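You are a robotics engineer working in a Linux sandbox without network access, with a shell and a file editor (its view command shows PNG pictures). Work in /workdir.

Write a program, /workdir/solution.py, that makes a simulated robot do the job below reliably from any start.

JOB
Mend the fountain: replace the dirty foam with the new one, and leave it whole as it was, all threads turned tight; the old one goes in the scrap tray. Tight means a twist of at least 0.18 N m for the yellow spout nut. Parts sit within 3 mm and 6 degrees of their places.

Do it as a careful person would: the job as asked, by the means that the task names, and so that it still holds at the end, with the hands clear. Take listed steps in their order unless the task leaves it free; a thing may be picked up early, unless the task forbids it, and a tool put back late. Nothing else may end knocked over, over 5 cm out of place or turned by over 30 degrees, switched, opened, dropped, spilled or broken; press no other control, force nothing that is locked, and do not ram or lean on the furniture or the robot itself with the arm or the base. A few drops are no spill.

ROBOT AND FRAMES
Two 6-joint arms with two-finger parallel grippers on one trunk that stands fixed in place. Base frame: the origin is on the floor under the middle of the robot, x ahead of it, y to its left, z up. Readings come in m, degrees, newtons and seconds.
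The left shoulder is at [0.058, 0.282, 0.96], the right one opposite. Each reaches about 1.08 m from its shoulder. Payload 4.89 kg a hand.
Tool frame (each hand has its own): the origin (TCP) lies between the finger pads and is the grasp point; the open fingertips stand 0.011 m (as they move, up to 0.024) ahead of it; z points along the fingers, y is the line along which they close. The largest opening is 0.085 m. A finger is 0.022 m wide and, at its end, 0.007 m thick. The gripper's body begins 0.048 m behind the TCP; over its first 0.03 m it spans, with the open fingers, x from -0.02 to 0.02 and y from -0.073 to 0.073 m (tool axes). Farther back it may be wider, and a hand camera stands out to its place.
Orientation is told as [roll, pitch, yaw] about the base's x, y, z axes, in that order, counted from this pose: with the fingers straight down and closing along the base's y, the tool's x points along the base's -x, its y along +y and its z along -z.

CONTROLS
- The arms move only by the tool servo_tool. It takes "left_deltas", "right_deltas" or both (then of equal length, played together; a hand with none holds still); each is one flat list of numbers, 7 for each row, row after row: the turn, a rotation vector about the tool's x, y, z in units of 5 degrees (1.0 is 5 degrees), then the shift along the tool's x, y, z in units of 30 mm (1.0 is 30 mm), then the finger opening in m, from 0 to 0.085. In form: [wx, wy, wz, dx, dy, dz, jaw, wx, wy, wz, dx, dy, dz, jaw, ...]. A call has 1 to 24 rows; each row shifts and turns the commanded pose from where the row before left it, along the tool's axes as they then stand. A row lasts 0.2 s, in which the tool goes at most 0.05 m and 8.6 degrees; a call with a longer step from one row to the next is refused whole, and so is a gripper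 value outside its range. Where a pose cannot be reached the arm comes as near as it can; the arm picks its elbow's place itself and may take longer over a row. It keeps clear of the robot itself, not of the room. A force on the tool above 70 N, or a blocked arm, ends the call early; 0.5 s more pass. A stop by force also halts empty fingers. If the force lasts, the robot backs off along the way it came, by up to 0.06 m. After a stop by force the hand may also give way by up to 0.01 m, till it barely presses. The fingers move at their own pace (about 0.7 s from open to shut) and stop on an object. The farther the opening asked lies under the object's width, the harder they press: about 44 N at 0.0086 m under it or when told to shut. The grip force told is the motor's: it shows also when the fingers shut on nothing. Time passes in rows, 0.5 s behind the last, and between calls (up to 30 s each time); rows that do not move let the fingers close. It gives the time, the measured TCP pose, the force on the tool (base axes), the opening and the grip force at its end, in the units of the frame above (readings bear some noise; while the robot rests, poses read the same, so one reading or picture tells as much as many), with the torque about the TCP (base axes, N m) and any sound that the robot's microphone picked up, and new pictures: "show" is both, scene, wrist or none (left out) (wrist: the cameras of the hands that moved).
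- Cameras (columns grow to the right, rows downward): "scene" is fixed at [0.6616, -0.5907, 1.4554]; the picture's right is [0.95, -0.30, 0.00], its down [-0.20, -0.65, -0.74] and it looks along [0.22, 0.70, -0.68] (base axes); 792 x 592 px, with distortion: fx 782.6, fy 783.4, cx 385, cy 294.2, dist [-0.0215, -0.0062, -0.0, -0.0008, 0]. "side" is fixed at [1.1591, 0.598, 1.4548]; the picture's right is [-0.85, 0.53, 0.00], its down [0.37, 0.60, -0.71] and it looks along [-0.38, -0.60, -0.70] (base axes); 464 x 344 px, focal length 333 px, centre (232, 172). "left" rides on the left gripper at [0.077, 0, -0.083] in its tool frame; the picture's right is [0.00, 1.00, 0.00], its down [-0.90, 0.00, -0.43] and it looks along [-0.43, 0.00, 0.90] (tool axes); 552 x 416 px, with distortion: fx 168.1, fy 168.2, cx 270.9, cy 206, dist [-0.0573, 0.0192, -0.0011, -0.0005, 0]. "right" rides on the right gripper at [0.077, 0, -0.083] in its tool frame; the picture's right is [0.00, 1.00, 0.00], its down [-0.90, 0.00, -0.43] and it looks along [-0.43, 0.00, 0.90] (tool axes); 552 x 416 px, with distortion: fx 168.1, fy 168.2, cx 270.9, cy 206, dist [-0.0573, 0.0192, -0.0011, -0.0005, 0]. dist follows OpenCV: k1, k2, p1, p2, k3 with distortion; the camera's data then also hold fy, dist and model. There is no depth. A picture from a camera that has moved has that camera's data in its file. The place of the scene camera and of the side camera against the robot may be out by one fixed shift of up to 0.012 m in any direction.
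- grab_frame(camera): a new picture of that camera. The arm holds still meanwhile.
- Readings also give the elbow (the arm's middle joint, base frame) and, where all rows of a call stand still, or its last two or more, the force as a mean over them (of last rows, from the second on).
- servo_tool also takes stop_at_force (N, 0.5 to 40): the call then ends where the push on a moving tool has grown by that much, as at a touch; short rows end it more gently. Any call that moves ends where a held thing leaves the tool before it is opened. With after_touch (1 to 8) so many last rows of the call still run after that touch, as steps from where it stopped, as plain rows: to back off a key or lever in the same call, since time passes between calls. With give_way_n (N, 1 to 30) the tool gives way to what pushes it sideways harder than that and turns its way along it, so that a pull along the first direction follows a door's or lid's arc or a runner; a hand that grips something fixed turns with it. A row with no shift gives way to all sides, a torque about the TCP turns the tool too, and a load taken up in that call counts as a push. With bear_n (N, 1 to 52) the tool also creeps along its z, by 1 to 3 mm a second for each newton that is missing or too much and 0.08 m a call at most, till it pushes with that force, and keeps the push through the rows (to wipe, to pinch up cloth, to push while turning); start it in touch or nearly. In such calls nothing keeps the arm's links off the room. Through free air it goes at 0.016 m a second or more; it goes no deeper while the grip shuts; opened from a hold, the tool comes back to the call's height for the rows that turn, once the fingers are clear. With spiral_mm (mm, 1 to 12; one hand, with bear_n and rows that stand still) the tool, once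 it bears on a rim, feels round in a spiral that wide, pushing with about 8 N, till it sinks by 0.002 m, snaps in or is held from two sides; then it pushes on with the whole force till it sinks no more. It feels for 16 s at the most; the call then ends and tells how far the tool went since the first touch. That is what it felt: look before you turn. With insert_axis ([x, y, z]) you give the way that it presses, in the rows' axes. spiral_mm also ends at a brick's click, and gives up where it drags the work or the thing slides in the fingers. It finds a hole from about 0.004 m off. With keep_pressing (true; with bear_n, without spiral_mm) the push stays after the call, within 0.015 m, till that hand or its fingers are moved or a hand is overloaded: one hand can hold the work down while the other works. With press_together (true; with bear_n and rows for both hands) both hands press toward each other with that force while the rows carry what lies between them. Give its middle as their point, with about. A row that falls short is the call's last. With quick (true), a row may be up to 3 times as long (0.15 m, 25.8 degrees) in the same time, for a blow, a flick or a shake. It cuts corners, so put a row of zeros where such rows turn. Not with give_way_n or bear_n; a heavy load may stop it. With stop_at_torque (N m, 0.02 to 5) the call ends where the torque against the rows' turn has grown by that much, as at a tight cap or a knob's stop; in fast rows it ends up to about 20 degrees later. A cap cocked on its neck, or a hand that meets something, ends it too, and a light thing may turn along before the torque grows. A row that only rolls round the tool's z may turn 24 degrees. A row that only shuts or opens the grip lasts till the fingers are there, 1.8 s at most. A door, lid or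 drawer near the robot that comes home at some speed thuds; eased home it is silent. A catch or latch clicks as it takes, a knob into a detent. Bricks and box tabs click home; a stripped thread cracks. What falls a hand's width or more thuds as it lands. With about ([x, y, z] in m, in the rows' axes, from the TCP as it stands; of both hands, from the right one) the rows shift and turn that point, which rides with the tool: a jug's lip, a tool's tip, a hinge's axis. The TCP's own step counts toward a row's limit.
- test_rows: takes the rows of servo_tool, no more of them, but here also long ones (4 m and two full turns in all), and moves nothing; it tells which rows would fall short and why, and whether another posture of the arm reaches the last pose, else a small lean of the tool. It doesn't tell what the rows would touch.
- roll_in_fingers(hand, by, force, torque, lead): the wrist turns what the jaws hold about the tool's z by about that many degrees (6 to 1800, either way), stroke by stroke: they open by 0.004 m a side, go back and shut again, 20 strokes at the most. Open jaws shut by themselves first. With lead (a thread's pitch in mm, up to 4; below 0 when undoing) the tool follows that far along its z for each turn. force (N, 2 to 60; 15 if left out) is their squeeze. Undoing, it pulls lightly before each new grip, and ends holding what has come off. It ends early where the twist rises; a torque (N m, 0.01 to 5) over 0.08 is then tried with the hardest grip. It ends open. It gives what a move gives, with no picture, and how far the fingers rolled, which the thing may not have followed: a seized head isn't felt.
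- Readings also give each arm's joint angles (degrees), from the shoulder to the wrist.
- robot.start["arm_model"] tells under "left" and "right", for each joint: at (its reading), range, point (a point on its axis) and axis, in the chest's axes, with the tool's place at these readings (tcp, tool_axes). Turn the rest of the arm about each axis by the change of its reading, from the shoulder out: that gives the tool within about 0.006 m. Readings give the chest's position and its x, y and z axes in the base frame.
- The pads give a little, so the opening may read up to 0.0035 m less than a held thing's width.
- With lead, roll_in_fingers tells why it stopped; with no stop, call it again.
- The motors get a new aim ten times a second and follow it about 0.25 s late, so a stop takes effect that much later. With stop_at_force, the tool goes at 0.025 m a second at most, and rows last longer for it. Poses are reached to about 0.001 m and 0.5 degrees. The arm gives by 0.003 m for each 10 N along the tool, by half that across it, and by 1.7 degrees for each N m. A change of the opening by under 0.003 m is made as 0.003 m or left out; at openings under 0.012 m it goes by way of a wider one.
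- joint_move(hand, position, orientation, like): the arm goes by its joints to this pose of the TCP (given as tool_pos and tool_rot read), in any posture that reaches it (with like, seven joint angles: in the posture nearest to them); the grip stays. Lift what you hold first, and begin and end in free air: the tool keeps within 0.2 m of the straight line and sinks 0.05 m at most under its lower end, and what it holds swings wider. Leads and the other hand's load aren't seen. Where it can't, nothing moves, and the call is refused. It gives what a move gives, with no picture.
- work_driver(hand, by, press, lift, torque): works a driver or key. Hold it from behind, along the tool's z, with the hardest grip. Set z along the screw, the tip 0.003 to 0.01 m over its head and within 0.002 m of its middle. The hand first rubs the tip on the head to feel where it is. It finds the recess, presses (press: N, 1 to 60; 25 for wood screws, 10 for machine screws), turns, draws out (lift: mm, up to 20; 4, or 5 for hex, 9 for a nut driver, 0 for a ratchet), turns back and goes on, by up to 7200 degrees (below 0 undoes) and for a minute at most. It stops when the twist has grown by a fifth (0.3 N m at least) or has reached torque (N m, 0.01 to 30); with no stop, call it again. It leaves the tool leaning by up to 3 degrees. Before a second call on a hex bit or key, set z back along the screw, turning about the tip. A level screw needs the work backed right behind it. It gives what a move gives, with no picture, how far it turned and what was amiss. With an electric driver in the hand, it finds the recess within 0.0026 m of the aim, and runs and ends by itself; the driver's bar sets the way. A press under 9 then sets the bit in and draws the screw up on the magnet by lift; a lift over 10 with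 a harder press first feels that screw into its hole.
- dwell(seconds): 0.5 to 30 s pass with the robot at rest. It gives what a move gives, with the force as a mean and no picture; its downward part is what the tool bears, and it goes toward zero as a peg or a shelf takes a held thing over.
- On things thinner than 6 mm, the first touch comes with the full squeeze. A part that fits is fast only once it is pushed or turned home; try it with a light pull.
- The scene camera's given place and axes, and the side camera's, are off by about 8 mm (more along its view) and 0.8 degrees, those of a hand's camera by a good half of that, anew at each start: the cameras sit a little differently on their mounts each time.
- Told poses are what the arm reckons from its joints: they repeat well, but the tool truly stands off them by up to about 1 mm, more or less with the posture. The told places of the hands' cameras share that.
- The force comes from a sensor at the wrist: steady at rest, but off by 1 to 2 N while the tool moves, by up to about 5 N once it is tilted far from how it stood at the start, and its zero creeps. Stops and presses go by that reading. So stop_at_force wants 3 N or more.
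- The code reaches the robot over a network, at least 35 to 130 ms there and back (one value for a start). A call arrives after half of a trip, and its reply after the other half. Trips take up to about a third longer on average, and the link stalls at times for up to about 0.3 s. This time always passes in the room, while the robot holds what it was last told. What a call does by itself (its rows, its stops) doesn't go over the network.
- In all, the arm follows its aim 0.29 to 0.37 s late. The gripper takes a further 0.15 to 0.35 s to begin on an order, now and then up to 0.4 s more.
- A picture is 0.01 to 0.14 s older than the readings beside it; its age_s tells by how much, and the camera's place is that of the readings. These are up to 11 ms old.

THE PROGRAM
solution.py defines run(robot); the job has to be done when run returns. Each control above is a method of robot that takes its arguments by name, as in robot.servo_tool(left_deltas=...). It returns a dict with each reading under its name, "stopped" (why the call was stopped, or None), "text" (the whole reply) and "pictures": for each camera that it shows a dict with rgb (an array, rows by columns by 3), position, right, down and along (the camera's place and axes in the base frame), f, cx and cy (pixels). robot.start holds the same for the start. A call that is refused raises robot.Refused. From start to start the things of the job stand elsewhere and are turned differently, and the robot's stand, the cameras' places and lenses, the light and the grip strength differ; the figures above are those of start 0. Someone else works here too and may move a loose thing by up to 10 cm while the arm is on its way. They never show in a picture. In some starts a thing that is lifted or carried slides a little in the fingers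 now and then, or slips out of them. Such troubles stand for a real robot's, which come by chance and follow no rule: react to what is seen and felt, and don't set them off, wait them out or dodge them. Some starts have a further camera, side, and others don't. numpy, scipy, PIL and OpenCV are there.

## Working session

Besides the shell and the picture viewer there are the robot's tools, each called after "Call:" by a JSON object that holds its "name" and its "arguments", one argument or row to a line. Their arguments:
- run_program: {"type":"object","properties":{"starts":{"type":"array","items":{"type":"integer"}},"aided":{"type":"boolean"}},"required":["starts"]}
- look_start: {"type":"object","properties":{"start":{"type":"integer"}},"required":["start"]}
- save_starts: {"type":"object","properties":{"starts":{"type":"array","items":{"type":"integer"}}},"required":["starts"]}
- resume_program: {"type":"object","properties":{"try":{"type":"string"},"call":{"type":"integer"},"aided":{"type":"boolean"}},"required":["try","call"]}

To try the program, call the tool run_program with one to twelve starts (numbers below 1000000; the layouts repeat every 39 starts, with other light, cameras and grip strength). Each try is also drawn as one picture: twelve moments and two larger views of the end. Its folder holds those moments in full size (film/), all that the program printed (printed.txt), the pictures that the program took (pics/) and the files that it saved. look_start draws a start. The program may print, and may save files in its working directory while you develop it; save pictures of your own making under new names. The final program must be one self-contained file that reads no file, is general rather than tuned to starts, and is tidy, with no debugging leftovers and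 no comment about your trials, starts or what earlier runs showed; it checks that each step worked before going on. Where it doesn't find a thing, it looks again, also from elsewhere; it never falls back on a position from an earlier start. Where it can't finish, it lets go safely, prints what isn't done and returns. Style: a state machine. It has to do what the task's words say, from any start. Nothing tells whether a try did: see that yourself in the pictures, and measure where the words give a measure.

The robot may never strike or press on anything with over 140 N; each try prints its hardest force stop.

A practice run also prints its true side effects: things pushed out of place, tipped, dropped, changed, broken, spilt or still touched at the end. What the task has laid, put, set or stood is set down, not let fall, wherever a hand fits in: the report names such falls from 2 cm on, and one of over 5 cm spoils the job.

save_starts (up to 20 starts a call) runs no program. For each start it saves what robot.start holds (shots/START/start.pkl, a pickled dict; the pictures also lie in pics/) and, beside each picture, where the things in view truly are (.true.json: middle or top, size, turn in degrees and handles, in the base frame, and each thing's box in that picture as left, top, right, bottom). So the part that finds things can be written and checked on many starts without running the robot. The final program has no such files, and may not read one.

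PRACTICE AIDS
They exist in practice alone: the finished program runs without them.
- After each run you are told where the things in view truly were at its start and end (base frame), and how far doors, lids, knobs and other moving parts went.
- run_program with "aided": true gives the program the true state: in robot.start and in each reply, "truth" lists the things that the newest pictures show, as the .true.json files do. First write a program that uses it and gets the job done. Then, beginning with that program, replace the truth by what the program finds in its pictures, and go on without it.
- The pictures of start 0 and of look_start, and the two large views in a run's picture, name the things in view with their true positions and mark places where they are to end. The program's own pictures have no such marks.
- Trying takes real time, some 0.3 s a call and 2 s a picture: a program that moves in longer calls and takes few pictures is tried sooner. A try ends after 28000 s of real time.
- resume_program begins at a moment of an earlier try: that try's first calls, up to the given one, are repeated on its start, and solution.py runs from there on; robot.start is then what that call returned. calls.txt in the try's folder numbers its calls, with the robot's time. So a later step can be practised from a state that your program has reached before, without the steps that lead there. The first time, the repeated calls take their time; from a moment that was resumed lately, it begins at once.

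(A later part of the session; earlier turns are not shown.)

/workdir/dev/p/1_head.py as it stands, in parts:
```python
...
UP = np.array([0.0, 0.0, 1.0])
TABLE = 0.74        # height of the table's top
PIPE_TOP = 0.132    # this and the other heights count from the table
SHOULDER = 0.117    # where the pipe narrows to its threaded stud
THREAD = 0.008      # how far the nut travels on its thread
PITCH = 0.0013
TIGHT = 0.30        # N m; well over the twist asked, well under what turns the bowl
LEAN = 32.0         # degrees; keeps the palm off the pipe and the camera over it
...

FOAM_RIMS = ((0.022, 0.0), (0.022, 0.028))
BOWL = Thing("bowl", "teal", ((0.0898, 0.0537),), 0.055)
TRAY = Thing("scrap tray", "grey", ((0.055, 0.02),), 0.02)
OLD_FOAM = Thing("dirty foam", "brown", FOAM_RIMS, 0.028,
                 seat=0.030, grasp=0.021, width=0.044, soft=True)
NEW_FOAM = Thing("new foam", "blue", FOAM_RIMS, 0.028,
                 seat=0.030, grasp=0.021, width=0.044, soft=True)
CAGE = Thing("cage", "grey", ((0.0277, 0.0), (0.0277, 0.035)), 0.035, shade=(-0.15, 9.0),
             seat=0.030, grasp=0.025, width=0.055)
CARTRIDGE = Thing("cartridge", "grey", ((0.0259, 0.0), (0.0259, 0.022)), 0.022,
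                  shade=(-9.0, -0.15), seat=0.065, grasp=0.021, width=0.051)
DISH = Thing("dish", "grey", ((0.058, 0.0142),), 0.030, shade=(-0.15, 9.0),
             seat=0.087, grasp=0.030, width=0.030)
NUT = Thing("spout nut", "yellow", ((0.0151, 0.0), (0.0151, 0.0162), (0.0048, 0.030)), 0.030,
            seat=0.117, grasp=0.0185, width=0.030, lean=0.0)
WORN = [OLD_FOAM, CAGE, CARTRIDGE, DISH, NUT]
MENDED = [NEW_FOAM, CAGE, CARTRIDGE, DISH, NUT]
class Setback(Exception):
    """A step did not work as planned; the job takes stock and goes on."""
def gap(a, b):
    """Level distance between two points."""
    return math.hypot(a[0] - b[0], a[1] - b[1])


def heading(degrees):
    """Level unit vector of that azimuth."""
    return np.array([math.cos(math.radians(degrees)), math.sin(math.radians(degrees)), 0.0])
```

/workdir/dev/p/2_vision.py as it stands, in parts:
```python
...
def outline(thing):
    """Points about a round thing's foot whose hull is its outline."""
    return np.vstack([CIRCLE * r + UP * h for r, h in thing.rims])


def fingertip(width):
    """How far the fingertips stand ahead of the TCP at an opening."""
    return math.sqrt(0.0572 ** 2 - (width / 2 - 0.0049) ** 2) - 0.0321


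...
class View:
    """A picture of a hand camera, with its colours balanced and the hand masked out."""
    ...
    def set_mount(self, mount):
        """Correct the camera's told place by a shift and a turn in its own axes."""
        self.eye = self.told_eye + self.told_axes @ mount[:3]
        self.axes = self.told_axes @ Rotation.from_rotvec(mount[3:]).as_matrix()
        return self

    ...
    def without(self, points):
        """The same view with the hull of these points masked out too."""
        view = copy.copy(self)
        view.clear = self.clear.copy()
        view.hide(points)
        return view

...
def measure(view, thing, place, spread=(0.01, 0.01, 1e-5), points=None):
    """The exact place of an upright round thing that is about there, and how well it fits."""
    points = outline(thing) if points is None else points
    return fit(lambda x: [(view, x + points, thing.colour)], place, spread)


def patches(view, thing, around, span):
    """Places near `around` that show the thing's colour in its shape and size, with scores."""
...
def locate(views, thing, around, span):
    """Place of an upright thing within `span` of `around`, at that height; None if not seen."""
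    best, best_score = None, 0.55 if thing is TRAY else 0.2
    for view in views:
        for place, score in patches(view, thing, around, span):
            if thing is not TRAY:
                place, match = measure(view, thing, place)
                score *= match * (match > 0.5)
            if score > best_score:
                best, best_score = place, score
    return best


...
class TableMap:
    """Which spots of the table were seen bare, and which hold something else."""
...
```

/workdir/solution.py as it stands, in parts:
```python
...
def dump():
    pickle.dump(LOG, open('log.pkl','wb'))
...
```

```bash
cd /workdir/dev/p && sed -i 's/BOWL = Thing("bowl", "teal", ((0.0898, 0.0537),), 0.055)/BOWL = Thing("bowl", "teal", ((0.077, 0.0), (0.0898, 0.0537)), 0.055)/; s/FOAM_RIMS = ((0.022, 0.0), (0.022, 0.028))/FOAM_RIMS = ((0.0219, 0.0), (0.0219, 0.028))/' 1_head.py && sed -i 's/None, 0.55 if thing is TRAY else 0.2/None, 0.72 if thing is TRAY else 0.2/' 2_vision.py && cat > 3_arm.py <<'E'
# ------------------------------------------------------------------------- arms

FINGERS_DOWN = np.diag([-1.0, 1.0, -1.0])
CARRY = TABLE + PIPE_TOP + 0.022    # height at which a part's foot clears everything
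MAX_STRETCH = 0.80                  # from the shoulder to the wrist
MAX_ROLL = 162.0                    # of the last joint; a full stroke is nine flats of the nut


def tool_axes(yaw, lean):
    """A positive lean takes the wrist towards the azimuth `yaw` and the camera over the fingers."""
    return Rotation.from_euler("ZY", [yaw, lean], degrees=True).as_matrix() @ FINGERS_DOWN


def grasp_point(part):
    """The foot of a well held part, in the tool frame."""
    return tool_axes(0, part.lean).T @ (-part.grasp * UP) + 0.008 * UP


class Arm:
    """One arm. Its moves are given for `point`, a point that rides with the tool."""

    def __init__(self, robot, side):
        self.robot, self.side = robot, side
        self.sign = 1 if side == "left" else -1
        self.base = np.add(robot.start["chest position"], [0.06, 0.42 * self.sign, 0.0])
        self.mount = np.zeros(6)
        self.point = np.zeros(3)
        self.load = None
        self.jaw = 0.085
        self.yaw = 0.0
        self.read(robot.start)
        self.sync()

    def read(self, reply):
        self.pos = np.array(reply[self.side + "_tool_pos"])
        self.angles = reply[self.side + "_tool_rot"]
        self.rot = Rotation.from_euler("xyz", self.angles, degrees=True).as_matrix() @ FINGERS_DOWN
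        self.width = reply[self.side + "_width"]
        self.squeeze = reply[self.side + "_finger_force"]
        self.lift_force = reply[self.side + "_wrist_force"][2]
        self.twist = reply[self.side + "_ft_torque"][2]
        self.stopped = reply["stopped"]

    def sync(self):
        """Take the measured pose for the commanded one."""
        self.aim, self.axes = self.pos.copy(), self.rot
        self.yaw += (self.angles[2] - self.yaw + 180) % 360 - 180
        self.lean = self.angles[1]

    @property
    def place(self):
        """Where `point` is."""
        return self.pos + self.rot @ self.point

    @property
    def goal(self):
        """Where `point` was told to be."""
        return self.aim + self.axes @ self.point

    def posture(self, pos, axes):
        """For a TCP pose: the arm's stretch, its azimuth and the wrist's joints."""
        along = axes[:, 2]
        wrist = pos - 0.242 * along
        out = wrist - self.base
        azimuth = math.degrees(math.atan2(out[1], out[0])
                               + self.sign * math.asin(0.134 / max(gap(wrist, self.base), 0.134)))
        across = heading(azimuth + 90)
        link = np.cross(along, across)
        bend = wrist - 0.1 * link / np.linalg.norm(link)
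        stretch = math.hypot((bend - self.base) @ heading(azimuth), bend[2] - self.base[2])
        return stretch, azimuth, [wrist] + [bend + self.sign * d * across for d in (0, 0.065, 0.13)]

    def azimuth(self, place):
        """The yaw at which the last joint is in the middle of its range over a place."""
        return self.posture(place, FINGERS_DOWN)[1]

    def body(self, pos, axes, opening):
        """Spheres (x, y, z, radius) that cover the hand and the wrist."""
        tip, half = fingertip(opening), opening / 2
        spheres = [(0, 0, -0.08, 0.034), (0, 0, -0.13, 0.045), (0, 0, -0.18, 0.045),
                   (0.082, 0, -0.092, 0.022), (-0.045, 0, -0.09, 0.02), (-0.045, 0, -0.12, 0.02)]
        for s in (-1, 1):
            spheres += [(0, s * (half + 0.002), tip - 0.008, 0.011),
                        (0, s * (half + 0.018), tip - 0.045, 0.016), (0, s * 0.055, -0.07, 0.022)]
        return np.array([[*(pos + axes @ sphere[:3]), sphere[3]] for sphere in spheres]
                        + [[*joint, 0.06] for joint in self.posture(pos, axes)[2]])

    def send(self, poses, **options):
        rows, aim, axes = [], self.aim, self.axes
        for pos, rot in poses:
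            turn = np.degrees(Rotation.from_matrix(axes.T @ rot).as_rotvec()) / 5
            rows += np.round([*turn, *(axes.T @ (pos - aim) / 0.03), self.jaw], 6).tolist()
            aim, axes = pos, rot
        self.read(self.robot.servo_tool(**{self.side + "_deltas": rows}, **options))
        self.aim, self.axes = aim, axes

    def move(self, place=None, yaw=None, lean=None, step=0.035, turn=8.0, **stop):
        """Move `point` in a straight line. Returns False if the given stop ended the move."""
        start = np.array([*self.goal, self.yaw, self.lean])
        end = np.array([*(self.goal if place is None else place),
                        self.yaw if yaw is None else yaw, self.lean if lean is None else lean])
        change = np.abs(end - start)
        if change[[0, 1, 4]].max() > 1e-6 or np.abs(self.point[:2]).max() > 1e-6:
            turn = min(turn, 8.0)   # only a pure roll may be quicker
        count = math.ceil(max(np.linalg.norm(change[:3]) / step, math.hypot(*change[3:]) / turn, 1))
        path = list(np.linspace(start, end, count + 1)) + ([] if stop else [end])
        if np.allclose(self.axes, tool_axes(self.yaw, self.lean)):
            del path[0]
        poses = [(p[:3] - tool_axes(*p[3:]) @ self.point, tool_axes(*p[3:])) for p in path]
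        for first in range(0, len(poses), 24):
            self.send(poses[first:first + 24], **stop)
            self.yaw, self.lean = path[first:first + 24][-1][3:]
            if not self.stopped:
                continue
            if not stop or "left the tool" in self.stopped:
                self.sync()
                raise Setback(f"the {self.side} arm stopped: {self.stopped}")
            self.aim = np.array([*self.aim[:2], self.pos[2]])
            if "stop_at_torque" in stop:
                self.yaw += (self.angles[2] - self.yaw + 180) % 360 - 180
                self.axes = tool_axes(self.yaw, self.lean)
            return False
        return True

    def go(self, place, yaw=None, lean=None):
        """Move through free air and make good what the arm is off by."""
        yaw, lean = self.yaw if yaw is None else yaw, self.lean if lean is None else lean
        self.move(place, yaw, lean)
        askew = Rotation.from_matrix(self.rot.T @ self.axes).magnitude()
        if np.linalg.norm(self.place - place) > 0.0005 or askew > math.radians(0.4):
            self.sync()
            self.move(place, yaw, lean)
        if np.linalg.norm(self.place - place) > 0.005:
            self.sync()
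            raise Setback(f"the {self.side} arm falls short")

    def rise(self):
        if self.goal[2] < CARRY - 0.002:
            self.move([*self.goal[:2], CARRY], step=0.02)

    def hover(self, place, yaw=None, lean=None):
        """Go over a place, above all that stands on the table."""
        self.rise()
        self.go(np.array([*place[:2], max(place[2], CARRY)]), yaw, lean)

    def feel(self, height, gently=False):
        """Go straight up or down to a height. Returns False if something is in the way."""
        return self.move([*self.goal[:2], height], step=0.002 if gently else 0.005,
                         stop_at_force=3.5 if gently else 5.0)

    def grip(self, opening):
        self.jaw = opening
        self.send([(self.aim, self.axes)])
        if self.stopped:
            self.sync()

    def look(self):
        picture = self.robot.grab_frame(camera=self.side)["pictures"][self.side]
        return View(picture, self.pos, self.rot, self.width, self.mount)

    def rest(self):
        """Draw the empty hand back, out of the other's way."""
        self.rise()
        self.point = np.zeros(3)
        self.move([0.45, 0.5 * self.sign, 1.05], 0.0, 0.0)


E
cat > 4_job.py <<'E'
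# ---------------------------------------------------------------------- the job

SURVEY_POSTS = [(0.78, 0.2, 1.08), (0.72, 0.36, 1.08), (0.70, 0.14, 1.15), (0.84, 0.3, 1.12)]
MIDDLE = np.array([0.85, 0.1, TABLE])
NUDGES = ([np.zeros(3)] + [0.001 * heading(a) for a in range(0, 360, 60)]
          + [0.002 * heading(a) for a in range(20, 380, 45)])
MAX_SETBACKS = 25


class Job:
    """The state machine, and what it knows of the table."""

    def __init__(self, robot):
        self.robot = robot
        self.arms = [Arm(robot, "left"), Arm(robot, "right")]
        self.main = self.arm = self.arms[0]
        self.far_views = {}
        self.map = None
        self.places = {}            # of the bowl, the tray and the parts that are off the pipe
        self.stack = list(WORN)     # the parts on the pipe, from the bottom up
        self.part = None            # the part being worked on
        self.take_anew = False      # whether the part in hand has to be set down and taken again
        self.scrapped = False
        self.tight = True

    def run(self):
        state, setbacks = self.survey, 0
        while state:
            try:
                state = state()
            except (Setback, self.robot.Refused) as setback:
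                print(f"{state.__name__}: {setback}")
                setbacks += 1
                if state == self.give_up:
                    return
                state = self.take_stock if setbacks < MAX_SETBACKS else self.give_up

    # States

    def survey(self):
        """Find the fountain, the new foam and the tray, from as many posts as it takes."""
        self.far_views = {arm: [] for arm in self.arms}
        for x, y, z in SURVEY_POSTS:
            for arm in self.arms:
                arm.rise()
                arm.point = np.zeros(3)
                arm.move([x, y * arm.sign, z], 0.0, 0.0)
            for arm in self.arms:
                self.far_views[arm].append(arm.look())
            views = sum(self.far_views.values(), [])
            self.places = {thing: locate(views, thing, MIDDLE, 0.5)
                           for thing in (BOWL, NEW_FOAM, TRAY)}
            missing = [thing.name for thing, place in self.places.items() if place is None]
            if not missing:
                return self.calibrate
        print("Not found:", ", ".join(missing))
        return self.give_up

    def calibrate(self):
        """Look at the fountain from several sides, to learn its axis and the cameras' mounts."""
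        top = self.places[BOWL] + 0.18 * UP
        self.main = arm = self.arm = min(self.arms, key=lambda a: a.posture(top, FINGERS_DOWN)[0])
        self.helper.rest()
        arm.point = grasp_point(NUT)
        middle = arm.azimuth(top)
        views = []
        for yaw, lean in ((155 * arm.sign, LEAN), (MAX_ROLL, 0), (0, 0), (-MAX_ROLL, 0)):
            arm.hover(self.places[BOWL] + 0.16 * UP * (lean > 0), middle + yaw, lean)
            views.append(arm.look())
            if len(views) == 1:
                self.find_again(views[0], BOWL)
        place, mount, match = fit_fountain(views, self.places[BOWL], arm.mount, (0.01, 0.01, 0.001))
        if match < 0.6:
            raise Setback("the pictures of the fountain do not agree")
        self.places[BOWL], arm.mount = place, mount
        _, mount, match = fit_fountain(self.far_views[self.helper], place, self.helper.mount, [1e-4] * 3)
        if match > 0.6:
            self.helper.mount = mount
        for each in self.arms:
            views += self.far_views[each]
        for view in views[:4] + self.far_views[arm]:
            view.set_mount(arm.mount)
        self.map = TableMap(views, self.places)
        return self.decide

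    def decide(self):
        """Choose the next part: strip down to the dirty foam, scrap it, build up again."""
        if self.stack != MENDED[:len(self.stack)]:
            self.part = self.stack[-1]
            return self.unscrew if self.part is NUT else self.pick
        if not self.scrapped:
            self.part = OLD_FOAM
            return self.pick
        if self.stack != MENDED:
            self.part = MENDED[len(self.stack)]
            return self.pick
        self.part = NUT
        return self.finish if self.tight else self.screw

    def unscrew(self):
        """Turn the nut, stroke by stroke, until it lifts off."""
        arm = self.use(self.main)
        middle = arm.azimuth(self.places[BOWL])
        self.approach(middle - MAX_ROLL)
        self.tight = False
        for _ in range(16):
            self.close_fingers()
            turned = arm.goal + UP * PITCH * MAX_ROLL / 180
            arm.move(turned, middle + MAX_ROLL, turn=22)
            before = arm.lift_force
            if arm.feel(turned[2] + 0.004, gently=True) and before - arm.lift_force < 2.5:
                return self.lift
            arm.move(turned)
            self.roll_back(middle - MAX_ROLL)
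        raise Setback("the nut does not come off")

    def pick(self):
        """Take the part with the arm that suits it."""
        part = self.part
        if part in self.stack:
            able = [self.main]
        else:
            able = [arm for arm in (self.main, self.helper)
                    if self.best_yaw(arm, self.places[part]) is not None]
        if not able:
            raise Setback(f"no hand can get at the {part.name}")
        if part is OLD_FOAM:
            able.sort(key=lambda arm: self.best_yaw(arm, self.places[TRAY]) is None)
        self.use(able[0])
        self.approach()
        self.close_fingers()
        return self.lift

    def lift(self):
        """Lift the gripped part clear and see how it sits in the fingers."""
        arm, part = self.arm, self.part
        arm.load = part
        if part in self.stack:
            self.stack.remove(part)
            if not arm.move([*arm.goal[:2], CARRY], step=0.005, stop_at_force=12):
                raise Setback(f"the {part.name} sticks on the pipe")
        arm.rise()
        self.check_hold(arm.look())
        return self.deliver

    def deliver(self):
        """Choose where the part in hand goes."""
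        if self.part is OLD_FOAM:
            reached = self.best_yaw(self.arm, self.places[TRAY]) is not None
            return self.scrap if reached and not self.take_anew else self.park
        due = self.scrapped and self.stack + [self.part] == MENDED[:len(self.stack) + 1]
        return self.mount if due and self.arm is self.main and not self.take_anew else self.park

    def park(self):
        """Stand the part on a free spot where the arm that needs it next can take it."""
        arm, part = self.arm, self.part
        if part is OLD_FOAM:
            near = self.places[TRAY]
            taker = min(self.arms, key=lambda a: a.posture(near, FINGERS_DOWN)[0])
        else:
            near = self.places[BOWL] + [-0.05, 0.2 * self.main.sign, 0.0]
            taker = self.main
        spot = self.free_spot(near, (arm, taker))
        self.set_down(spot)
        self.find_again(arm.look(), part)
        return self.decide

    def scrap(self):
        """Stand the dirty foam in the middle of the tray."""
        arm = self.arm
        yaw = self.best_yaw(arm, self.places[TRAY])
        self.watch(TRAY, yaw, aside=0.11)
        if self.take_anew or self.best_yaw(arm, self.places[TRAY]) is None:
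            return self.deliver
        self.set_down(self.places[TRAY] + 0.004 * UP)
        self.check_scrapped(arm.look())
        return self.decide

    def mount(self):
        """Thread the part onto the pipe and lower it to its seat."""
        arm, part = self.arm, self.part
        if part is NUT:
            yaw = arm.azimuth(self.places[BOWL]) + MAX_ROLL
        else:
            yaw = self.fountain_yaw()
        self.watch(BOWL, yaw, aside=0.12 if part is DISH else 0.0)
        if self.take_anew:
            return self.deliver
        seat = self.seat(part) + UP * (THREAD if part is NUT else 0.0)
        arm.hover(seat)
        if not self.thread_on(seat):
            self.take_anew = True
            raise Setback(f"the {part.name} does not go down the pipe")
        self.stack.append(part)
        self.places.pop(part, None)
        if part is NUT:
            return self.screw
        self.let_go()
        self.check_seated(arm.look(), 0.003)
        arm.rise()
        return self.decide

    def screw(self):
        """Run the nut down its thread, then turn it in small steps until it is tight."""
        arm = self.use(self.main)
        middle = arm.azimuth(self.places[BOWL])
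        if not arm.load:
            self.approach(middle + MAX_ROLL)
            self.close_fingers()
        arm.load = None
        floor = self.seat(NUT)[2]
        slack_twist, twist = arm.twist, 0.0
        arm.move([*arm.goal[:2], max(arm.goal[2] - 0.001, floor)])
        for _ in range(80):
            left = arm.yaw - (middle - MAX_ROLL)
            if left < 2:
                self.roll_back(middle + MAX_ROLL)
                slack_twist = arm.twist
                self.close_fingers()
            elif twist < 0.1:
                by = min(left, MAX_ROLL)
                arm.move([*arm.goal[:2], max(arm.goal[2] - PITCH * by / 360, floor)],
                         arm.yaw - by, turn=9, stop_at_torque=0.13)
            else:
                arm.move(yaw=arm.yaw - 4)
            twist = arm.twist - slack_twist
            if twist > TIGHT:
                break
        self.let_go()
        place, match = measure(arm.look(), NUT, self.seat(NUT), (1e-4, 1e-4, 0.01))
        arm.rise()
        if twist <= TIGHT or match < 0.5 or place[2] > floor + 0.002:
            print("screw: the nut has not run home")
            return self.unscrew
        self.tight = True
        return self.decide

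    def finish(self):
        self.arm.rest()
        print("The fountain is whole and tight, and the dirty foam is in the tray.")

    def take_stock(self):
        """After a setback: get the hand clear, and find out where the part is."""
        arm = self.arm
        if self.map is None:
            return self.survey
        if arm.load and self.grips():
            arm.rise()
            try:
                self.check_hold(arm.look())
            except Setback:
                self.take_anew = True
            return self.deliver
        self.let_go()
        arm.rise()
        return self.search

    def search(self):
        """Look for the part on the pipe and on the table, from one post after another."""
        part = self.part
        if part in self.stack:
            self.stack.remove(part)
        last = self.arm.place
        posts = [(self.arm, last), (self.main, self.places[BOWL])]
        posts += [(arm, np.array([x, y * arm.sign, z - 0.08]))
                  for x, y, z in SURVEY_POSTS for arm in (self.main, self.helper)]
        for arm, post in posts:
            self.use(arm).jaw = 0.085
            arm.hover(post)
            view = arm.look()
            for thing in (BOWL, TRAY):
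                place = locate([view], thing, self.places[thing], 0.15)
                if place is not None and gap(place, self.places[thing]) > 0.01:
                    self.places[thing] = place
            place = locate([view], part, self.seat(part), 0.005)
            if place is not None and gap(place, self.places[BOWL]) < 0.005:
                self.stack.append(part)
                return self.decide
            place = locate([view], part, MIDDLE, 0.5)
            if place is not None:
                self.places[part] = place
                self.scrapped |= part is OLD_FOAM and gap(place, self.places[TRAY]) < 0.035
                return self.decide
        print(f"search: the {part.name} is nowhere to be seen")
        return self.give_up

    def give_up(self):
        """Say what is left undone, put down what is held and draw back."""
        undone = [f"the {part.name} is not in place" for part in MENDED if part not in self.stack]
        undone += ["the dirty foam is not in the tray"] * (not self.scrapped)
        undone += ["the spout nut is not tight"] * (not self.tight)
        print("Not done:", "; ".join(undone))
        if self.arm.load and self.grips():
            self.take_anew = True
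            self.set_down(self.free_spot(self.arm.place, [self.arm]))
        self.let_go()
        self.arm.rest()

    # Steps that the states share

    @property
    def helper(self):
        return self.arms[self.arms[0] is self.main]

    def use(self, arm):
        if arm is not self.arm:
            self.arm.rest()
            self.arm = arm
        return arm

    def seat(self, part):
        return self.places[BOWL] + UP * part.seat

    def find_again(self, view, thing):
        """Update a thing's place from a picture; returns how far that has changed."""
        before = self.places[thing]
        place = locate([view], thing, before, 0.13)
        if place is None:
            raise Setback(f"the {thing.name} is not where it was")
        self.places[thing] = place
        return gap(place, before)

    def watch(self, thing, yaw, aside=0.0):
        """Hover at a thing, `aside` short of it, until a picture shows it where it is thought."""
        arm = self.arm
        for _ in range(4):
            arm.hover(self.places[thing] + aside * heading(yaw), yaw, self.part.lean)
            view = arm.look()
            if arm.load:
                view = view.without(self.check_hold(view))
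            if self.find_again(view, thing) < 0.012:
                return view
        raise Setback(f"the {thing.name} does not stay in place")

    def approach(self, yaw=None):
        """Bring the open fingers round the part."""
        arm, part = self.arm, self.part
        arm.rise()
        arm.point = grasp_point(part)
        arm.jaw = part.width + 0.022
        self.take_anew = False
        if part in self.stack:
            view = self.watch(BOWL, self.fountain_yaw() if yaw is None else yaw)
            place = self.seat(part)
            seen = locate([view], part, place, 0.005)
            if seen is None:
                raise Setback(f"the {part.name} is not on the pipe")
            if part is NUT and not self.tight:
                place = measure(view, NUT, place, (1e-4, 1e-4, 0.01))[0]
            arm.hover(place)
        else:
            before = self.places[part]
            self.watch(part, self.best_yaw(arm, before))
            if gap(before, self.places[part]) > 0.02:
                raise Setback(f"the {part.name} has been moved")
            arm.move(self.places[part] + 0.045 * UP)
            if self.find_again(arm.look(), part) > 0.008:
                raise Setback(f"the {part.name} has been moved")
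            place = self.places[part]
            arm.go(place + 0.04 * UP)
        if not arm.feel(place[2]):
            raise Setback(f"something is in the way to the {part.name}")

    def close_fingers(self):
        arm, part = self.arm, self.part
        arm.grip(part.width - (0.007 if part.soft else 0.009))
        if not self.grips() or arm.width > part.width + 0.004:
            raise Setback(f"the fingers have missed the {part.name}")

    def grips(self):
        """Whether there is something between the fingers."""
        return self.arm.squeeze > 0.6 if self.part.soft else self.arm.width > self.arm.jaw + 0.003

    def let_go(self):
        arm = self.arm
        arm.load = None
        if self.part:
            arm.grip(max(arm.jaw, self.part.width + (0.012 if self.part.soft else 0.016)))

    def roll_back(self, yaw):
        """Let go of the nut and roll the open hand round its axis for the next stroke."""
        arm = self.arm
        axis = arm.goal
        self.let_go()
        arm.point = np.array([0.0, 0.0, arm.point[2]])
        if gap(arm.goal, axis) > 1e-6:
            arm.move(axis)
        arm.move(yaw=yaw, turn=23)

    def check_hold(self, view):
        """Measure where the part sits in the fingers; returns points that cover it."""
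        arm, part = self.arm, self.part
        points = outline(part)
        if part.soft:
            across = arm.rot[:, 1]
            points -= np.outer(points @ across, across) * (1 - arm.width / part.width)
        place, match = measure(view, part, arm.place, (0.01, 0.01, 0.01), points)
        if match < 0.5:
            raise Setback(f"the {part.name} is not in the fingers as it was")
        if abs(place[2] - arm.place[2]) < 0.002:
            place, _ = measure(view, part, [*place[:2], arm.place[2]], points=points)
        arm.point = arm.rot.T @ (place - arm.pos)
        self.take_anew |= np.linalg.norm(arm.point - grasp_point(part)) > 0.005
        return place + points

    def set_down(self, spot):
        """Lower the part until it stands on the spot, let go and rise."""
        arm, part = self.arm, self.part
        arm.hover(spot, self.best_yaw(arm, spot))
        if not self.take_anew:
            self.check_hold(arm.look())
        arm.move(spot + UP * (0.07 if self.take_anew else 0.04))
        if arm.feel(spot[2] + 0.006):
            arm.feel(spot[2] - (0.001 if part.soft else 0.004), gently=True)
        self.let_go()
        self.places[part] = np.array([*spot[:2], self.places[BOWL][2]])
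        arm.rise()

    def thread_on(self, seat):
        """Lower the part along the pipe, feeling round where it catches; True once it is down."""
        arm, part = self.arm, self.part
        table = self.places[BOWL][2]
        bore = part.height - 0.003 if part is CAGE else 0.0
        for nudge in NUDGES:
            arm.move([*(seat + nudge)[:2], arm.goal[2]])
            stages = [(table + PIPE_TOP + 0.004 - bore, False), (table + SHOULDER - 0.005 - bore, True),
                      (seat[2] + 0.005, False), (seat[2] - (0.0005 if part.soft else 0.003), True)]
            for height, gently in stages:
                height = max(height, stages[-1][0])
                if height < arm.goal[2] - 1e-4 and not arm.feel(height, gently):
                    break
            if arm.place[2] < seat[2] + 0.0025:
                return True
            arm.move(arm.goal + 0.0025 * UP)
        return False

    def check_seated(self, view, tolerance):
        seat = self.seat(self.part)
        place, match = measure(view, self.part, seat, (0.01, 0.01, 0.01))
        if match < 0.35 or np.linalg.norm(place - seat) > tolerance + 0.002:
            raise Setback(f"the {self.part.name} is not on its seat")

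    def check_scrapped(self, view):
        self.find_again(view, OLD_FOAM)
        self.find_again(view, TRAY)
        self.scrapped = gap(self.places[OLD_FOAM], self.places[TRAY]) < 0.035

    # Planning

    def fountain_yaw(self):
        return self.main.azimuth(self.places[BOWL]) + 155 * self.main.sign

    def obstacles(self, place):
        """Upright cylinders (x, y, radius, top) that the hand has to keep off at a place."""
        cylinders = [(*at[:2], thing.radius * (1.35 if thing is TRAY else 1), TABLE + thing.height)
                     for thing, at in self.places.items()
                     if thing is not self.part and not (thing is TRAY and gap(at, place) < 0.04)]
        axis = self.places[BOWL][:2]
        cylinders.append((*axis, 0.006, TABLE + PIPE_TOP))
        cylinders += [(*axis, part.radius, TABLE + part.seat + part.height) for part in self.stack]
        return np.array(cylinders)

    def best_yaw(self, arm, place, margin=0.0):
        """The yaw in which the arm best gets at the part at a place; None if there is none."""
        part = self.part
        cylinders = self.obstacles(place)
        walls = self.map.walls
        best, best_room = None, -1.0
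        for roll in (155, 140, 125, 110, 95, 80, -155, -140, -125, -110, -95, -80):
            yaw = arm.azimuth(place) + roll * arm.sign
            axes = tool_axes(yaw, part.lean)
            low = place - axes @ grasp_point(part)
            high = low + UP * (CARRY - place[2])
            stretch, azimuth, _ = max((arm.posture(pos, axes) for pos in (low, high)),
                                      key=lambda posture: posture[0])
            if stretch > MAX_STRETCH - margin or abs(yaw - azimuth) > MAX_ROLL + 5:
                continue
            x, y, z, radius = arm.body(low, axes, part.width + 0.022).T[:, :, None]
            beside = np.hypot(x - cylinders[:, 0], y - cylinders[:, 1]) - cylinders[:, 2]
            room = (np.hypot(np.maximum(beside, 0), np.maximum(z - cylinders[:, 3], 0)) - radius).min()
            if room < margin:
                continue
            room = min(room, (np.hypot(x - walls[:, 0], y - walls[:, 1]) - radius).min(initial=0.02))
            if room > best_room + 0.003:
                best, best_room = yaw, room
        return best

    def free_spot(self, near, arms):
        """The bare spot nearest to `near` at which all these arms can handle the part."""
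        part = self.part
        for elbow_room in (0.04, 0.02, 0.005):
            own = max(part.radius, 0.045) + elbow_room
            spots = self.map.spots(own)
            for x, y, radius, _ in self.obstacles(np.zeros(3)):
                spots = spots[np.hypot(spots[:, 0] - x, spots[:, 1] - y) > radius + own]
            for spot in sorted(spots, key=lambda spot: gap(spot, near))[:600]:
                if all(self.best_yaw(arm, spot, margin=elbow_room / 2) is not None for arm in arms):
                    return np.array([*spot[:2], self.places[BOWL][2]])
        raise Setback(f"there is no room for the {part.name}")


def run(robot):
    Job(robot).run()
E
cat > ../debug.py <<'E'


# ---- DEBUG
import pickle, traceback
LOG = []
DBG = dict(t=0.0, state='', job=None, truth=None, err=[])
NAMES = {'new': NEW_FOAM, 'dirty': OLD_FOAM, 'cage': CAGE, 'cartridge': CARTRIDGE, 'dish': DISH, 'nut': NUT, 'bowl': BOWL, 'tray': TRAY}
TRACE = []
def note(*a): TRACE.append('%6.1f #%d ' % (DBG['t'], DBG.get('n', 0)) + ' '.join(str(x) for x in a))
_print = print
def print(*a): note('PRINT', *a); _print('%.0f' % DBG['t'], *a)
def mm(v): return (np.array(v) * 1000).round(1).tolist()
def true_of(thing):
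    for t in DBG['truth'] or []:
        if any(k in t['name'] and th is thing for k, th in NAMES.items()):
            c = t.get('centre', t.get('top')); return np.array([c[0], c[1], t['foot_top_z'][0] if 'foot_top_z' in t else .74]), t.get('tilt')
    return None, None
_read = Arm.read
def read(self, reply):
    _read(self, reply); DBG['t'] = reply['time_s']; DBG['n'] = DBG.get('n', -2) + 1
    snd = [l for l in reply['text'].splitlines() if 'sound' in l.lower() or 'heard' in l.lower()]
    if hasattr(self, 'aim'): note('  .', self.side[0], 'at', mm(self.place), 'yaw %.1f' % self.angles[2], 'F', reply[self.side + '_wrist_force'], 'Tz', self.twist, 'w', self.width, self.squeeze, (self.stopped or '')[:60], *snd)
Arm.read = read
def look(self):
    r = self.robot.grab_frame(camera=self.side); DBG['truth'] = r.get('truth'); job = DBG['job']; DBG['n'] += 1
    pic = dict(r['pictures'][self.side]); rgb = pic.pop('rgb'); pic['png'] = cv2.imencode('.png', rgb)[1]
    LOG.append(dict(tag='%d %s %s' % (len(LOG), DBG['state'], job.part.name.split()[0] if job.part else ''), cam=self.side, pic=pic, p=self.pos, R=self.rot, width=self.width, truth=DBG['truth'], mount=self.mount,
                    load=self.load and self.load.name, place=self.place, t=DBG['t'], places={k.name: v for k, v in job.places.items()}))
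    note('  look', len(LOG) - 1)
    return View(r['pictures'][self.side], self.pos, self.rot, self.width, self.mount)
Arm.look = look
_locate = locate
def locate(views, thing, around, span):
    q = _locate(views, thing, around, span); t, tilt = true_of(thing)
    note('  locate', thing.name, None if q is None else mm(q), '' if q is None or t is None else 'err %s tilt %s' % (mm(q - t), tilt)); return q
_hold = Job.check_hold
def check_hold(self, view):
    t, tilt = true_of(self.part)
    try: return _hold(self, view)
    finally: note('  hold', self.part.name, 'slide', mm(self.arm.point - grasp_point(self.part)), '' if t is None else 'err %s tilt %s' % (mm(self.arm.place - t), tilt))
Job.check_hold = check_hold
_ff = fit_fountain
def fit_fountain(*a):
    r = _ff(*a); note('  fountain', mm(r[0]), mm(r[1]), round(r[2], 2)); return r
def wrap(name):
    f = getattr(Job, name)
    def g(self):
        DBG['state'] = name; note('STATE', name, self.part.name if self.part else '', self.arm.side)
        if DBG['t'] > 1500 and name != 'give_up': return self.give_up
        return f(self)
    g.__name__ = name; setattr(Job, name, g)
for _n in 'survey calibrate unscrew pick lift park scrap mount screw finish take_stock search give_up right_up'.split():
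    if hasattr(Job, _n): wrap(_n)
def run(robot):
    try:
        DBG['job'] = job = Job(robot); job.run()
    except Exception:
        _print(traceback.format_exc()[-900:])
    open('trace.txt', 'w').write('\n'.join(TRACE)); pickle.dump(LOG, open('log.pkl', 'wb'))
E
cd /workdir && cat > build.sh <<'E'
#!/bin/bash
cd /workdir; cat dev/p/[1-9]_*.py > dev/final.py
if [ "$1" = final ]; then cp dev/final.py solution.py; else cat dev/final.py dev/debug.py > solution.py; fi
python -c "import ast;ast.parse(open('solution.py').read())" && wc -l solution.py
E
chmod +x build.sh && ./build.sh && python -m pyflakes dev/final.py 2>&1 | head; df -h /workdir | tail -1; du -sh runs/006_start0
```

```text
1072 solution.py
python3.13: No module named pyflakes
/dev/vda        252G  1.8G   80G   3% /
37M	runs/006_start0
```

Call:
{"name": "run_program", "arguments": {
  "starts": [0,3,9,11,19,24],
  "aided": true
}}

```text
start 0: the program ran to its end; ended at 503 s after 196 calls; force stops 0; side effects: none; picture: runs/011_start0/film.png
truly, at the start (base frame, m): dog fountain bowl middle [0.757, 0.059, 0.806], turned -96.0 degrees; new foam middle [0.934, 0.197, 0.754], turned 178.0 degrees; white strainer cage middle [0.757, 0.059, 0.787], turned -96.0 degrees; cream drinking dish middle [0.757, 0.059, 0.842], turned -96.0 degrees; yellow spout nut middle [0.757, 0.059, 0.872], turned -96.0 degrees; dirty foam middle [0.757, 0.059, 0.784], turned -96.0 degrees; scrap tray top [0.915, -0.16, 0.744], turned -90.0 degrees
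truly, at the end (base frame, m): dog fountain bowl middle [0.757, 0.059, 0.806], turned -96.0 degrees; new foam middle [0.934, 0.197, 0.754], turned 178.0 degrees; white strainer cage middle [0.757, 0.059, 0.787], turned -96.0 degrees; black carbon cartridge middle [0.757, 0.059, 0.816], turned -96.0 degrees; cream drinking dish middle [0.757, 0.059, 0.842], turned -96.0 degrees; yellow spout nut middle [0.757, 0.059, 0.872], turned -96.0 degrees; dirty foam middle [0.757, 0.059, 0.784], turned -96.0 degrees; scrap tray top [0.915, -0.16, 0.744], turned -90.0 degrees
14 calibrate: the bowl is not where it was
34 calibrate: the bowl is not where it was
55 calibrate: the bowl is not where it was
75 calibrate: the bowl is not where it was
96 calibrate: the bowl is not where it was
116 calibrate: the bowl is not where it was
137 calibrate: the bowl is not where it was
156 calibrate: the bowl is not where it was
177 calibrate: the bowl is not where it was
197 calibrate: the bowl is not where it was
217 calibrate: the bowl is not where it was
237 calibrate: the bowl is not where it was
258 calibrate: the bowl is not where it was
278 calibrate: the bowl is not where it was
298 calibrate: the bowl is not where it was
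319 calibrate: the bowl is not where it was
338 calibrate: the bowl is not where it was
358 calibrate: the bowl is not where it was
376 calibrate: the bowl is not where it was
394 calibrate: the bowl is not where it was
415 calibrate: the bowl is not where it was
436 calibrate: the bowl is not where it was
457 calibrate: the bowl is not where it was
477 calibrate: the bowl is not where it was
498 calibrate: the bowl is not where it was
498 Not done: the new foam is not in place; the dirty foam is not in the tray

start 3: the program ran to its end; ended at 494 s after 199 calls; force stops 0; side effects: none; picture: runs/011_start3/film.png
truly, at the start (base frame, m): dog fountain bowl middle [0.842, -0.029, 0.806], turned -118.0 degrees; new foam middle [0.8, -0.242, 0.754], turned -8.0 degrees; white strainer cage middle [0.842, -0.029, 0.787], turned -118.0 degrees; black carbon cartridge middle [0.842, -0.029, 0.816], turned -118.0 degrees; cream drinking dish middle [0.842, -0.029, 0.842], turned -118.0 degrees; yellow spout nut middle [0.842, -0.029, 0.872], turned -118.0 degrees; dirty foam middle [0.842, -0.029, 0.784], turned -118.0 degrees; scrap tray top [0.915, -0.26, 0.744], turned -90.0 degrees
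truly, at the end (base frame, m): dog fountain bowl middle [0.842, -0.029, 0.806], turned -118.0 degrees; new foam middle [0.8, -0.242, 0.754], turned -8.0 degrees; white strainer cage middle [0.842, -0.029, 0.787], turned -118.0 degrees; black carbon cartridge middle [0.842, -0.029, 0.816], turned -118.0 degrees; cream drinking dish middle [0.842, -0.029, 0.842], turned -118.0 degrees; yellow spout nut middle [0.842, -0.029, 0.872], turned -118.0 degrees; dirty foam middle [0.842, -0.029, 0.784], turned -118.0 degrees; scrap tray top [0.915, -0.26, 0.744], turned -90.0 degrees
15 calibrate: the bowl is not where it was
35 calibrate: the bowl is not where it was
55 calibrate: the bowl is not where it was
75 calibrate: the bowl is not where it was
94 calibrate: the bowl is not where it was
114 calibrate: the bowl is not where it was
134 calibrate: the bowl is not where it was
154 calibrate: the bowl is not where it was
174 calibrate: the bowl is not where it was
193 calibrate: the bowl is not where it was
213 calibrate: the bowl is not where it was
231 calibrate: the bowl is not where it was
252 calibrate: the bowl is not where it was
272 calibrate: the bowl is not where it was
291 calibrate: the bowl is not where it was
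311 calibrate: the bowl is not where it was
331 calibrate: the bowl is not where it was
350 calibrate: the bowl is not where it was
368 calibrate: the bowl is not where it was
387 calibrate: the bowl is not where it was
408 calibrate: the bowl is not where it was
428 calibrate: the bowl is not where it was
449 calibrate: the bowl is not where it was
469 calibrate: the bowl is not where it was
489 calibrate: the bowl is not where it was
489 Not done: the new foam is not in place; the dirty foam is not in the tray

start 9: the program ran to its end; ended at 510 s after 195 calls; force stops 0; side effects: none; picture: runs/011_start9/film.png
truly, at the start (base frame, m): dog fountain bowl middle [0.895, 0.11, 0.806], turned -131.0 degrees; new foam middle [0.751, -0.088, 0.754], turned -64.0 degrees; white strainer cage middle [0.895, 0.11, 0.787], turned -131.0 degrees; black carbon cartridge middle [0.895, 0.11, 0.816], turned -131.0 degrees; cream drinking dish middle [0.895, 0.11, 0.842], turned -131.0 degrees; yellow spout nut middle [0.895, 0.11, 0.872], turned -131.0 degrees; dirty foam middle [0.895, 0.11, 0.784], turned -131.0 degrees; scrap tray top [0.965, -0.21, 0.744], turned -90.0 degrees
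truly, at the end (base frame, m): dog fountain bowl middle [0.895, 0.11, 0.806], turned -131.0 degrees; new foam middle [0.751, -0.088, 0.754], turned -64.0 degrees; white strainer cage middle [0.895, 0.11, 0.787], turned -131.0 degrees; black carbon cartridge middle [0.895, 0.11, 0.816], turned -131.0 degrees; cream drinking dish middle [0.895, 0.11, 0.842], turned -131.0 degrees; yellow spout nut middle [0.895, 0.11, 0.872], turned -131.0 degrees; dirty foam middle [0.895, 0.11, 0.784], turned -131.0 degrees; scrap tray top [0.965, -0.21, 0.744], turned -90.0 degrees
16 calibrate: the bowl is not where it was
36 calibrate: the bowl is not where it was
57 calibrate: the bowl is not where it was
78 calibrate: the bowl is not where it was
99 calibrate: the bowl is not where it was
119 calibrate: the bowl is not where it was
140 calibrate: the bowl is not where it was
159 calibrate: the bowl is not where it was
179 calibrate: the bowl is not where it was
200 calibrate: the bowl is not where it was
220 calibrate: the bowl is not where it was
241 calibrate: the bowl is not where it was
262 calibrate: the bowl is not where it was
282 calibrate: the bowl is not where it was
303 calibrate: the bowl is not where it was
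324 calibrate: the bowl is not where it was
344 calibrate: the bowl is not where it was
362 calibrate: the bowl is not where it was
380 calibrate: the bowl is not where it was
399 calibrate: the bowl is not where it was
420 calibrate: the bowl is not where it was
441 calibrate: the bowl is not where it was
463 calibrate: the bowl is not where it was
484 calibrate: the bowl is not where it was
505 calibrate: the bowl is not where it was
505 Not done: the new foam is not in place; the dirty foam is not in the tray

start 11: the program ran to its end; ended at 514 s after 189 calls; force stops 0; side effects: none; picture: runs/011_start11/film.png
truly, at the start (base frame, m): dog fountain bowl middle [0.921, 0.222, 0.806], turned -82.0 degrees; new foam middle [0.78, 0.138, 0.754], turned -6.0 degrees; white strainer cage middle [0.921, 0.222, 0.787], turned -82.0 degrees; black carbon cartridge middle [0.921, 0.222, 0.816], turned -82.0 degrees; cream drinking dish middle [0.921, 0.222, 0.842], turned -82.0 degrees; yellow spout nut middle [0.921, 0.222, 0.872], turned -82.0 degrees; dirty foam middle [0.921, 0.222, 0.784], turned -82.0 degrees; scrap tray top [0.858, 0.028, 0.744], turned -92.0 degrees; scrap tray middle [0.858, 0.028, 0.75], turned -92.0 degrees
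truly, at the end (base frame, m): dog fountain bowl middle [0.921, 0.222, 0.806], turned -82.0 degrees; new foam middle [0.78, 0.138, 0.754], turned -6.0 degrees; white strainer cage middle [0.921, 0.222, 0.787], turned -82.0 degrees; black carbon cartridge middle [0.921, 0.222, 0.816], turned -82.0 degrees; cream drinking dish middle [0.921, 0.222, 0.842], turned -82.0 degrees; yellow spout nut middle [0.921, 0.222, 0.872], turned -82.0 degrees; dirty foam middle [0.921, 0.222, 0.784], turned -82.0 degrees; scrap tray top [0.858, 0.028, 0.744], turned -92.0 degrees
18 calibrate: the bowl is not where it was
38 calibrate: the bowl is not where it was
59 calibrate: the bowl is not where it was
78 calibrate: the bowl is not where it was
98 calibrate: the bowl is not where it was
120 calibrate: the bowl is not where it was
139 calibrate: the bowl is not where it was
161 calibrate: the bowl is not where it was
180 calibrate: the bowl is not where it was
200 calibrate: the bowl is not where it was
220 calibrate: the bowl is not where it was
240 calibrate: the bowl is not where it was
261 calibrate: the bowl is not where it was
280 calibrate: the bowl is not where it was
300 calibrate: the bowl is not where it was
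321 calibrate: the bowl is not where it was
342 calibrate: the bowl is not where it was
362 calibrate: the bowl is not where it was
382 calibrate: the bowl is not where it was
403 calibrate: the bowl is not where it was
424 calibrate: the bowl is not where it was
445 calibrate: the bowl is not where it was
467 calibrate: the bowl is not where it was
488 calibrate: the bowl is not where it was
508 calibrate: the bowl is not where it was
508 Not done: the new foam is not in place; the dirty foam is not in the tray

start 19: the program ran to its end; ended at 506 s after 194 calls; force stops 0; side effects: none; picture: runs/011_start19/film.png
truly, at the start (base frame, m): dog fountain bowl middle [0.866, 0.104, 0.806], turned -99.0 degrees; new foam middle [0.955, 0.315, 0.754], turned -44.0 degrees; white strainer cage middle [0.866, 0.104, 0.787], turned -99.0 degrees; black carbon cartridge middle [0.866, 0.104, 0.816], turned -99.0 degrees; cream drinking dish middle [0.866, 0.104, 0.842], turned -99.0 degrees; yellow spout nut middle [0.866, 0.104, 0.872], turned -99.0 degrees; dirty foam middle [0.866, 0.104, 0.784], turned -99.0 degrees; scrap tray top [0.965, -0.11, 0.744], turned -90.0 degrees
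truly, at the end (base frame, m): dog fountain bowl middle [0.866, 0.104, 0.806], turned -99.0 degrees; new foam middle [0.955, 0.315, 0.754], turned -44.0 degrees; white strainer cage middle [0.866, 0.104, 0.787], turned -99.0 degrees; black carbon cartridge middle [0.866, 0.104, 0.816], turned -99.0 degrees; cream drinking dish middle [0.866, 0.104, 0.842], turned -99.0 degrees; yellow spout nut middle [0.866, 0.104, 0.872], turned -99.0 degrees; dirty foam middle [0.866, 0.104, 0.784], turned -99.0 degrees; scrap tray top [0.965, -0.11, 0.744], turned -90.0 degrees
14 calibrate: the bowl is not where it was
34 calibrate: the bowl is not where it was
54 calibrate: the bowl is not where it was
76 calibrate: the bowl is not where it was
96 calibrate: the bowl is not where it was
116 calibrate: the bowl is not where it was
137 calibrate: the bowl is not where it was
157 calibrate: the bowl is not where it was
178 calibrate: the bowl is not where it was
197 calibrate: the bowl is not where it was
218 calibrate: the bowl is not where it was
239 calibrate: the bowl is not where it was
259 calibrate: the bowl is not where it was
280 calibrate: the bowl is not where it was
299 calibrate: the bowl is not where it was
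320 calibrate: the bowl is not where it was
340 calibrate: the bowl is not where it was
358 calibrate: the bowl is not where it was
377 calibrate: the bowl is not where it was
398 calibrate: the bowl is not where it was
419 calibrate: the bowl is not where it was
440 calibrate: the bowl is not where it was
460 calibrate: the bowl is not where it was
481 calibrate: the bowl is not where it was
501 calibrate: the bowl is not where it was
501 Not done: the new foam is not in place; the dirty foam is not in the tray

start 24: the program ran to its end; ended at 515 s after 193 calls; force stops 0; side effects: none; picture: runs/011_start24/film.png
truly, at the start (base frame, m): dog fountain bowl middle [0.852, 0.161, 0.806], turned -145.0 degrees; new foam middle [0.881, -0.004, 0.754], turned 88.0 degrees; white strainer cage middle [0.852, 0.161, 0.787], turned -145.0 degrees; black carbon cartridge middle [0.852, 0.161, 0.816], turned -145.0 degrees; cream drinking dish middle [0.852, 0.161, 0.842], turned -145.0 degrees; yellow spout nut middle [0.852, 0.161, 0.872], turned -145.0 degrees; dirty foam middle [0.852, 0.161, 0.784], turned -145.0 degrees; scrap tray top [0.965, -0.11, 0.744], turned -90.0 degrees
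truly, at the end (base frame, m): dog fountain bowl middle [0.852, 0.161, 0.806], turned -145.0 degrees; new foam middle [0.881, -0.004, 0.754], turned 88.0 degrees; white strainer cage middle [0.852, 0.161, 0.787], turned -145.0 degrees; black carbon cartridge middle [0.852, 0.161, 0.816], turned -145.0 degrees; cream drinking dish middle [0.852, 0.161, 0.842], turned -145.0 degrees; yellow spout nut middle [0.852, 0.161, 0.872], turned -145.0 degrees; dirty foam middle [0.852, 0.161, 0.784], turned -145.0 degrees; scrap tray top [0.965, -0.11, 0.744], turned -90.0 degrees
18 calibrate: the bowl is not where it was
38 calibrate: the bowl is not where it was
59 calibrate: the bowl is not where it was
80 calibrate: the bowl is not where it was
102 calibrate: the bowl is not where it was
123 calibrate: the bowl is not where it was
144 calibrate: the bowl is not where it was
164 calibrate: the bowl is not where it was
185 calibrate: the bowl is not where it was
205 calibrate: the bowl is not where it was
225 calibrate: the bowl is not where it was
246 calibrate: the bowl is not where it was
265 calibrate: the bowl is not where it was
284 calibrate: the bowl is not where it was
306 calibrate: the bowl is not where it was
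326 calibrate: the bowl is not where it was
346 calibrate: the bowl is not where it was
364 calibrate: the bowl is not where it was
385 calibrate: the bowl is not where it was
406 calibrate: the bowl is not where it was
426 calibrate: the bowl is not where it was
446 calibrate: the bowl is not where it was
468 calibrate: the bowl is not where it was
489 calibrate: the bowl is not where it was
510 calibrate: the bowl is not where it was
510 Not done: the new foam is not in place; the dirty foam is not in the tray
```

```bash
cd /workdir && head -24 runs/011_start9/trace.txt | cut -c1-150 && cat > tmp/L.py <<'E'
import sys,pickle,time,glob
exec(''.join(open(f).read() for f in sorted(glob.glob('/workdir/dev/p/[1-9]_*.py'))))
np.set_printoptions(precision=2,suppress=True,linewidth=200)
NAMES={'new':NEW_FOAM,'dirty':OLD_FOAM,'cage':CAGE,'cartridge':CARTRIDGE,'dish':DISH,'nut':NUT,'bowl':BOWL,'tray':TRAY}
def true_places(e):
    out={}
    for t in e['truth'] or []:
        for k,th in NAMES.items():
            if k in t['name']:
                c=t.get('centre',t.get('top')); out[th]=np.array([c[0],c[1],t['foot_top_z'][0] if 'foot_top_z' in t else .74])
    return out
def log(run): return pickle.load(open(f'/workdir/runs/{run}/log.pkl','rb'))
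def rgb(e): return cv2.imdecode(e['pic']['png'],1)
def view(e,mount=None): return View(dict(e['pic'],rgb=rgb(e)),e['p'],e['R'],e['width'],e['mount'] if mount is None else mount)
def sheet(items,out='/workdir/tmp/a.png',crop=(90,380,130,420),s=1,n=6):
    o=[]
    for e in items:
        im=rgb(e)[:,:,::-1]
        if crop: im=im[crop[0]:crop[1],crop[2]:crop[3]]
        im=cv2.resize(im,None,fx=s,fy=s,interpolation=cv2.INTER_CUBIC); cv2.putText(im,e['tag'],(4,16),0,0.55,(0,0,255),2); o.append(im)
    while len(o)%n: o.append(o[0]*0)
    cv2.imwrite(out,np.vstack([np.hstack(o[i:i+n]) for i in range(0,len(o),n)]))
E
cat > tmp/t7.py <<'E'
from L import *
for s in (0,9,11):
    L=log(f'011_start{s}'); 
    for e in L[:3]:
        v=view(e); T=true_places(e)
        print(s,e['tag'],[(round(gap(q,T[BOWL])*1000),round(float(m),2),round(float(measure(v,BOWL,q)[1]),2)) for q,m in patches(v,BOWL,T[BOWL],.13)])
sheet([e for s in (0,9,11) for e in log(f'011_start{s}')[:3]],crop=None,n=3,s=.8)
E
python tmp/t7.py
```

```text
   0.0 #0 STATE survey  left
   2.4 #1   . l at [780.3, 199.6, 1079.7] yaw 0.0 F [0.0, 0.7, 0.3] Tz -0.01 w 0.0853 0.1 
   4.8 #2   . r at [780.0, -200.0, 1080.1] yaw 0.0 F [-0.4, -0.3, -0.4] Tz 0.0 w 0.0853 0.1 
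   4.8 #3   look 0
   4.8 #4   look 1
   4.8 #4   locate bowl [898.4, 111.4, 740.0] err [3.4, 1.4, -0.0] tilt 0
   4.8 #4   locate new foam [755.5, -88.7, 740.0] err [4.5, -0.7, 0.0] tilt 0
   4.8 #4   locate scrap tray [970.7, -219.3, 740.0] err [5.7, -9.3, 0.0] tilt None
   4.8 #4 STATE calibrate  left
  10.2 #5   . r at [450.1, -499.7, 1049.9] yaw 0.0 F [0.3, 0.0, -0.6] Tz 0.01 w 0.0853 0.0 
  14.9 #6   . l at [898.5, 111.4, 900.7] yaw 143.5 F [-0.1, 0.2, 1.1] Tz -0.04 w 0.0853 0.1 
  16.1 #7   . l at [898.1, 111.6, 899.8] yaw 143.6 F [-0.5, 0.3, 0.7] Tz -0.03 w 0.0853 0.0 
  16.1 #8   look 2
  16.1 #8   locate bowl None 
  16.1 #8 PRINT calibrate: the bowl is not where it was
  16.1 #8 STATE take_stock  left
  16.1 #8 STATE survey  left
  21.0 #9   . l at [780.6, 200.0, 1080.0] yaw -0.3 F [0.2, 0.3, -0.3] Tz -0.02 w 0.0853 0.1 
  24.6 #10   . r at [779.5, -199.4, 1080.1] yaw 0.0 F [-0.1, -0.2, -0.2] Tz -0.01 w 0.0853 0.1 
  24.6 #11   look 3
  24.6 #12   look 4
  24.6 #12   locate bowl [898.3, 111.4, 740.0] err [3.3, 1.4, -0.0] tilt 0
  24.6 #12   locate new foam [755.8, -88.6, 740.0] err [4.8, -0.6, 0.0] tilt 0
  24.6 #12   locate scrap tray [970.7, -211.4, 740.0] err [5.7, -1.4, 0.0] tilt None
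0 0 survey  [(8, 0.37, 0.83)]
0 1 survey  [(11, 0.46, 0.57)]
0 2 calibrate  []
9 0 survey  [(9, 0.37, 0.7)]
9 1 survey  [(7, 0.53, 0.68)]
9 2 calibrate  []
11 0 survey  [(7, 0.38, 0.7)]
11 1 survey  [(8, 0.57, 0.69)]
11 2 calibrate  []
```

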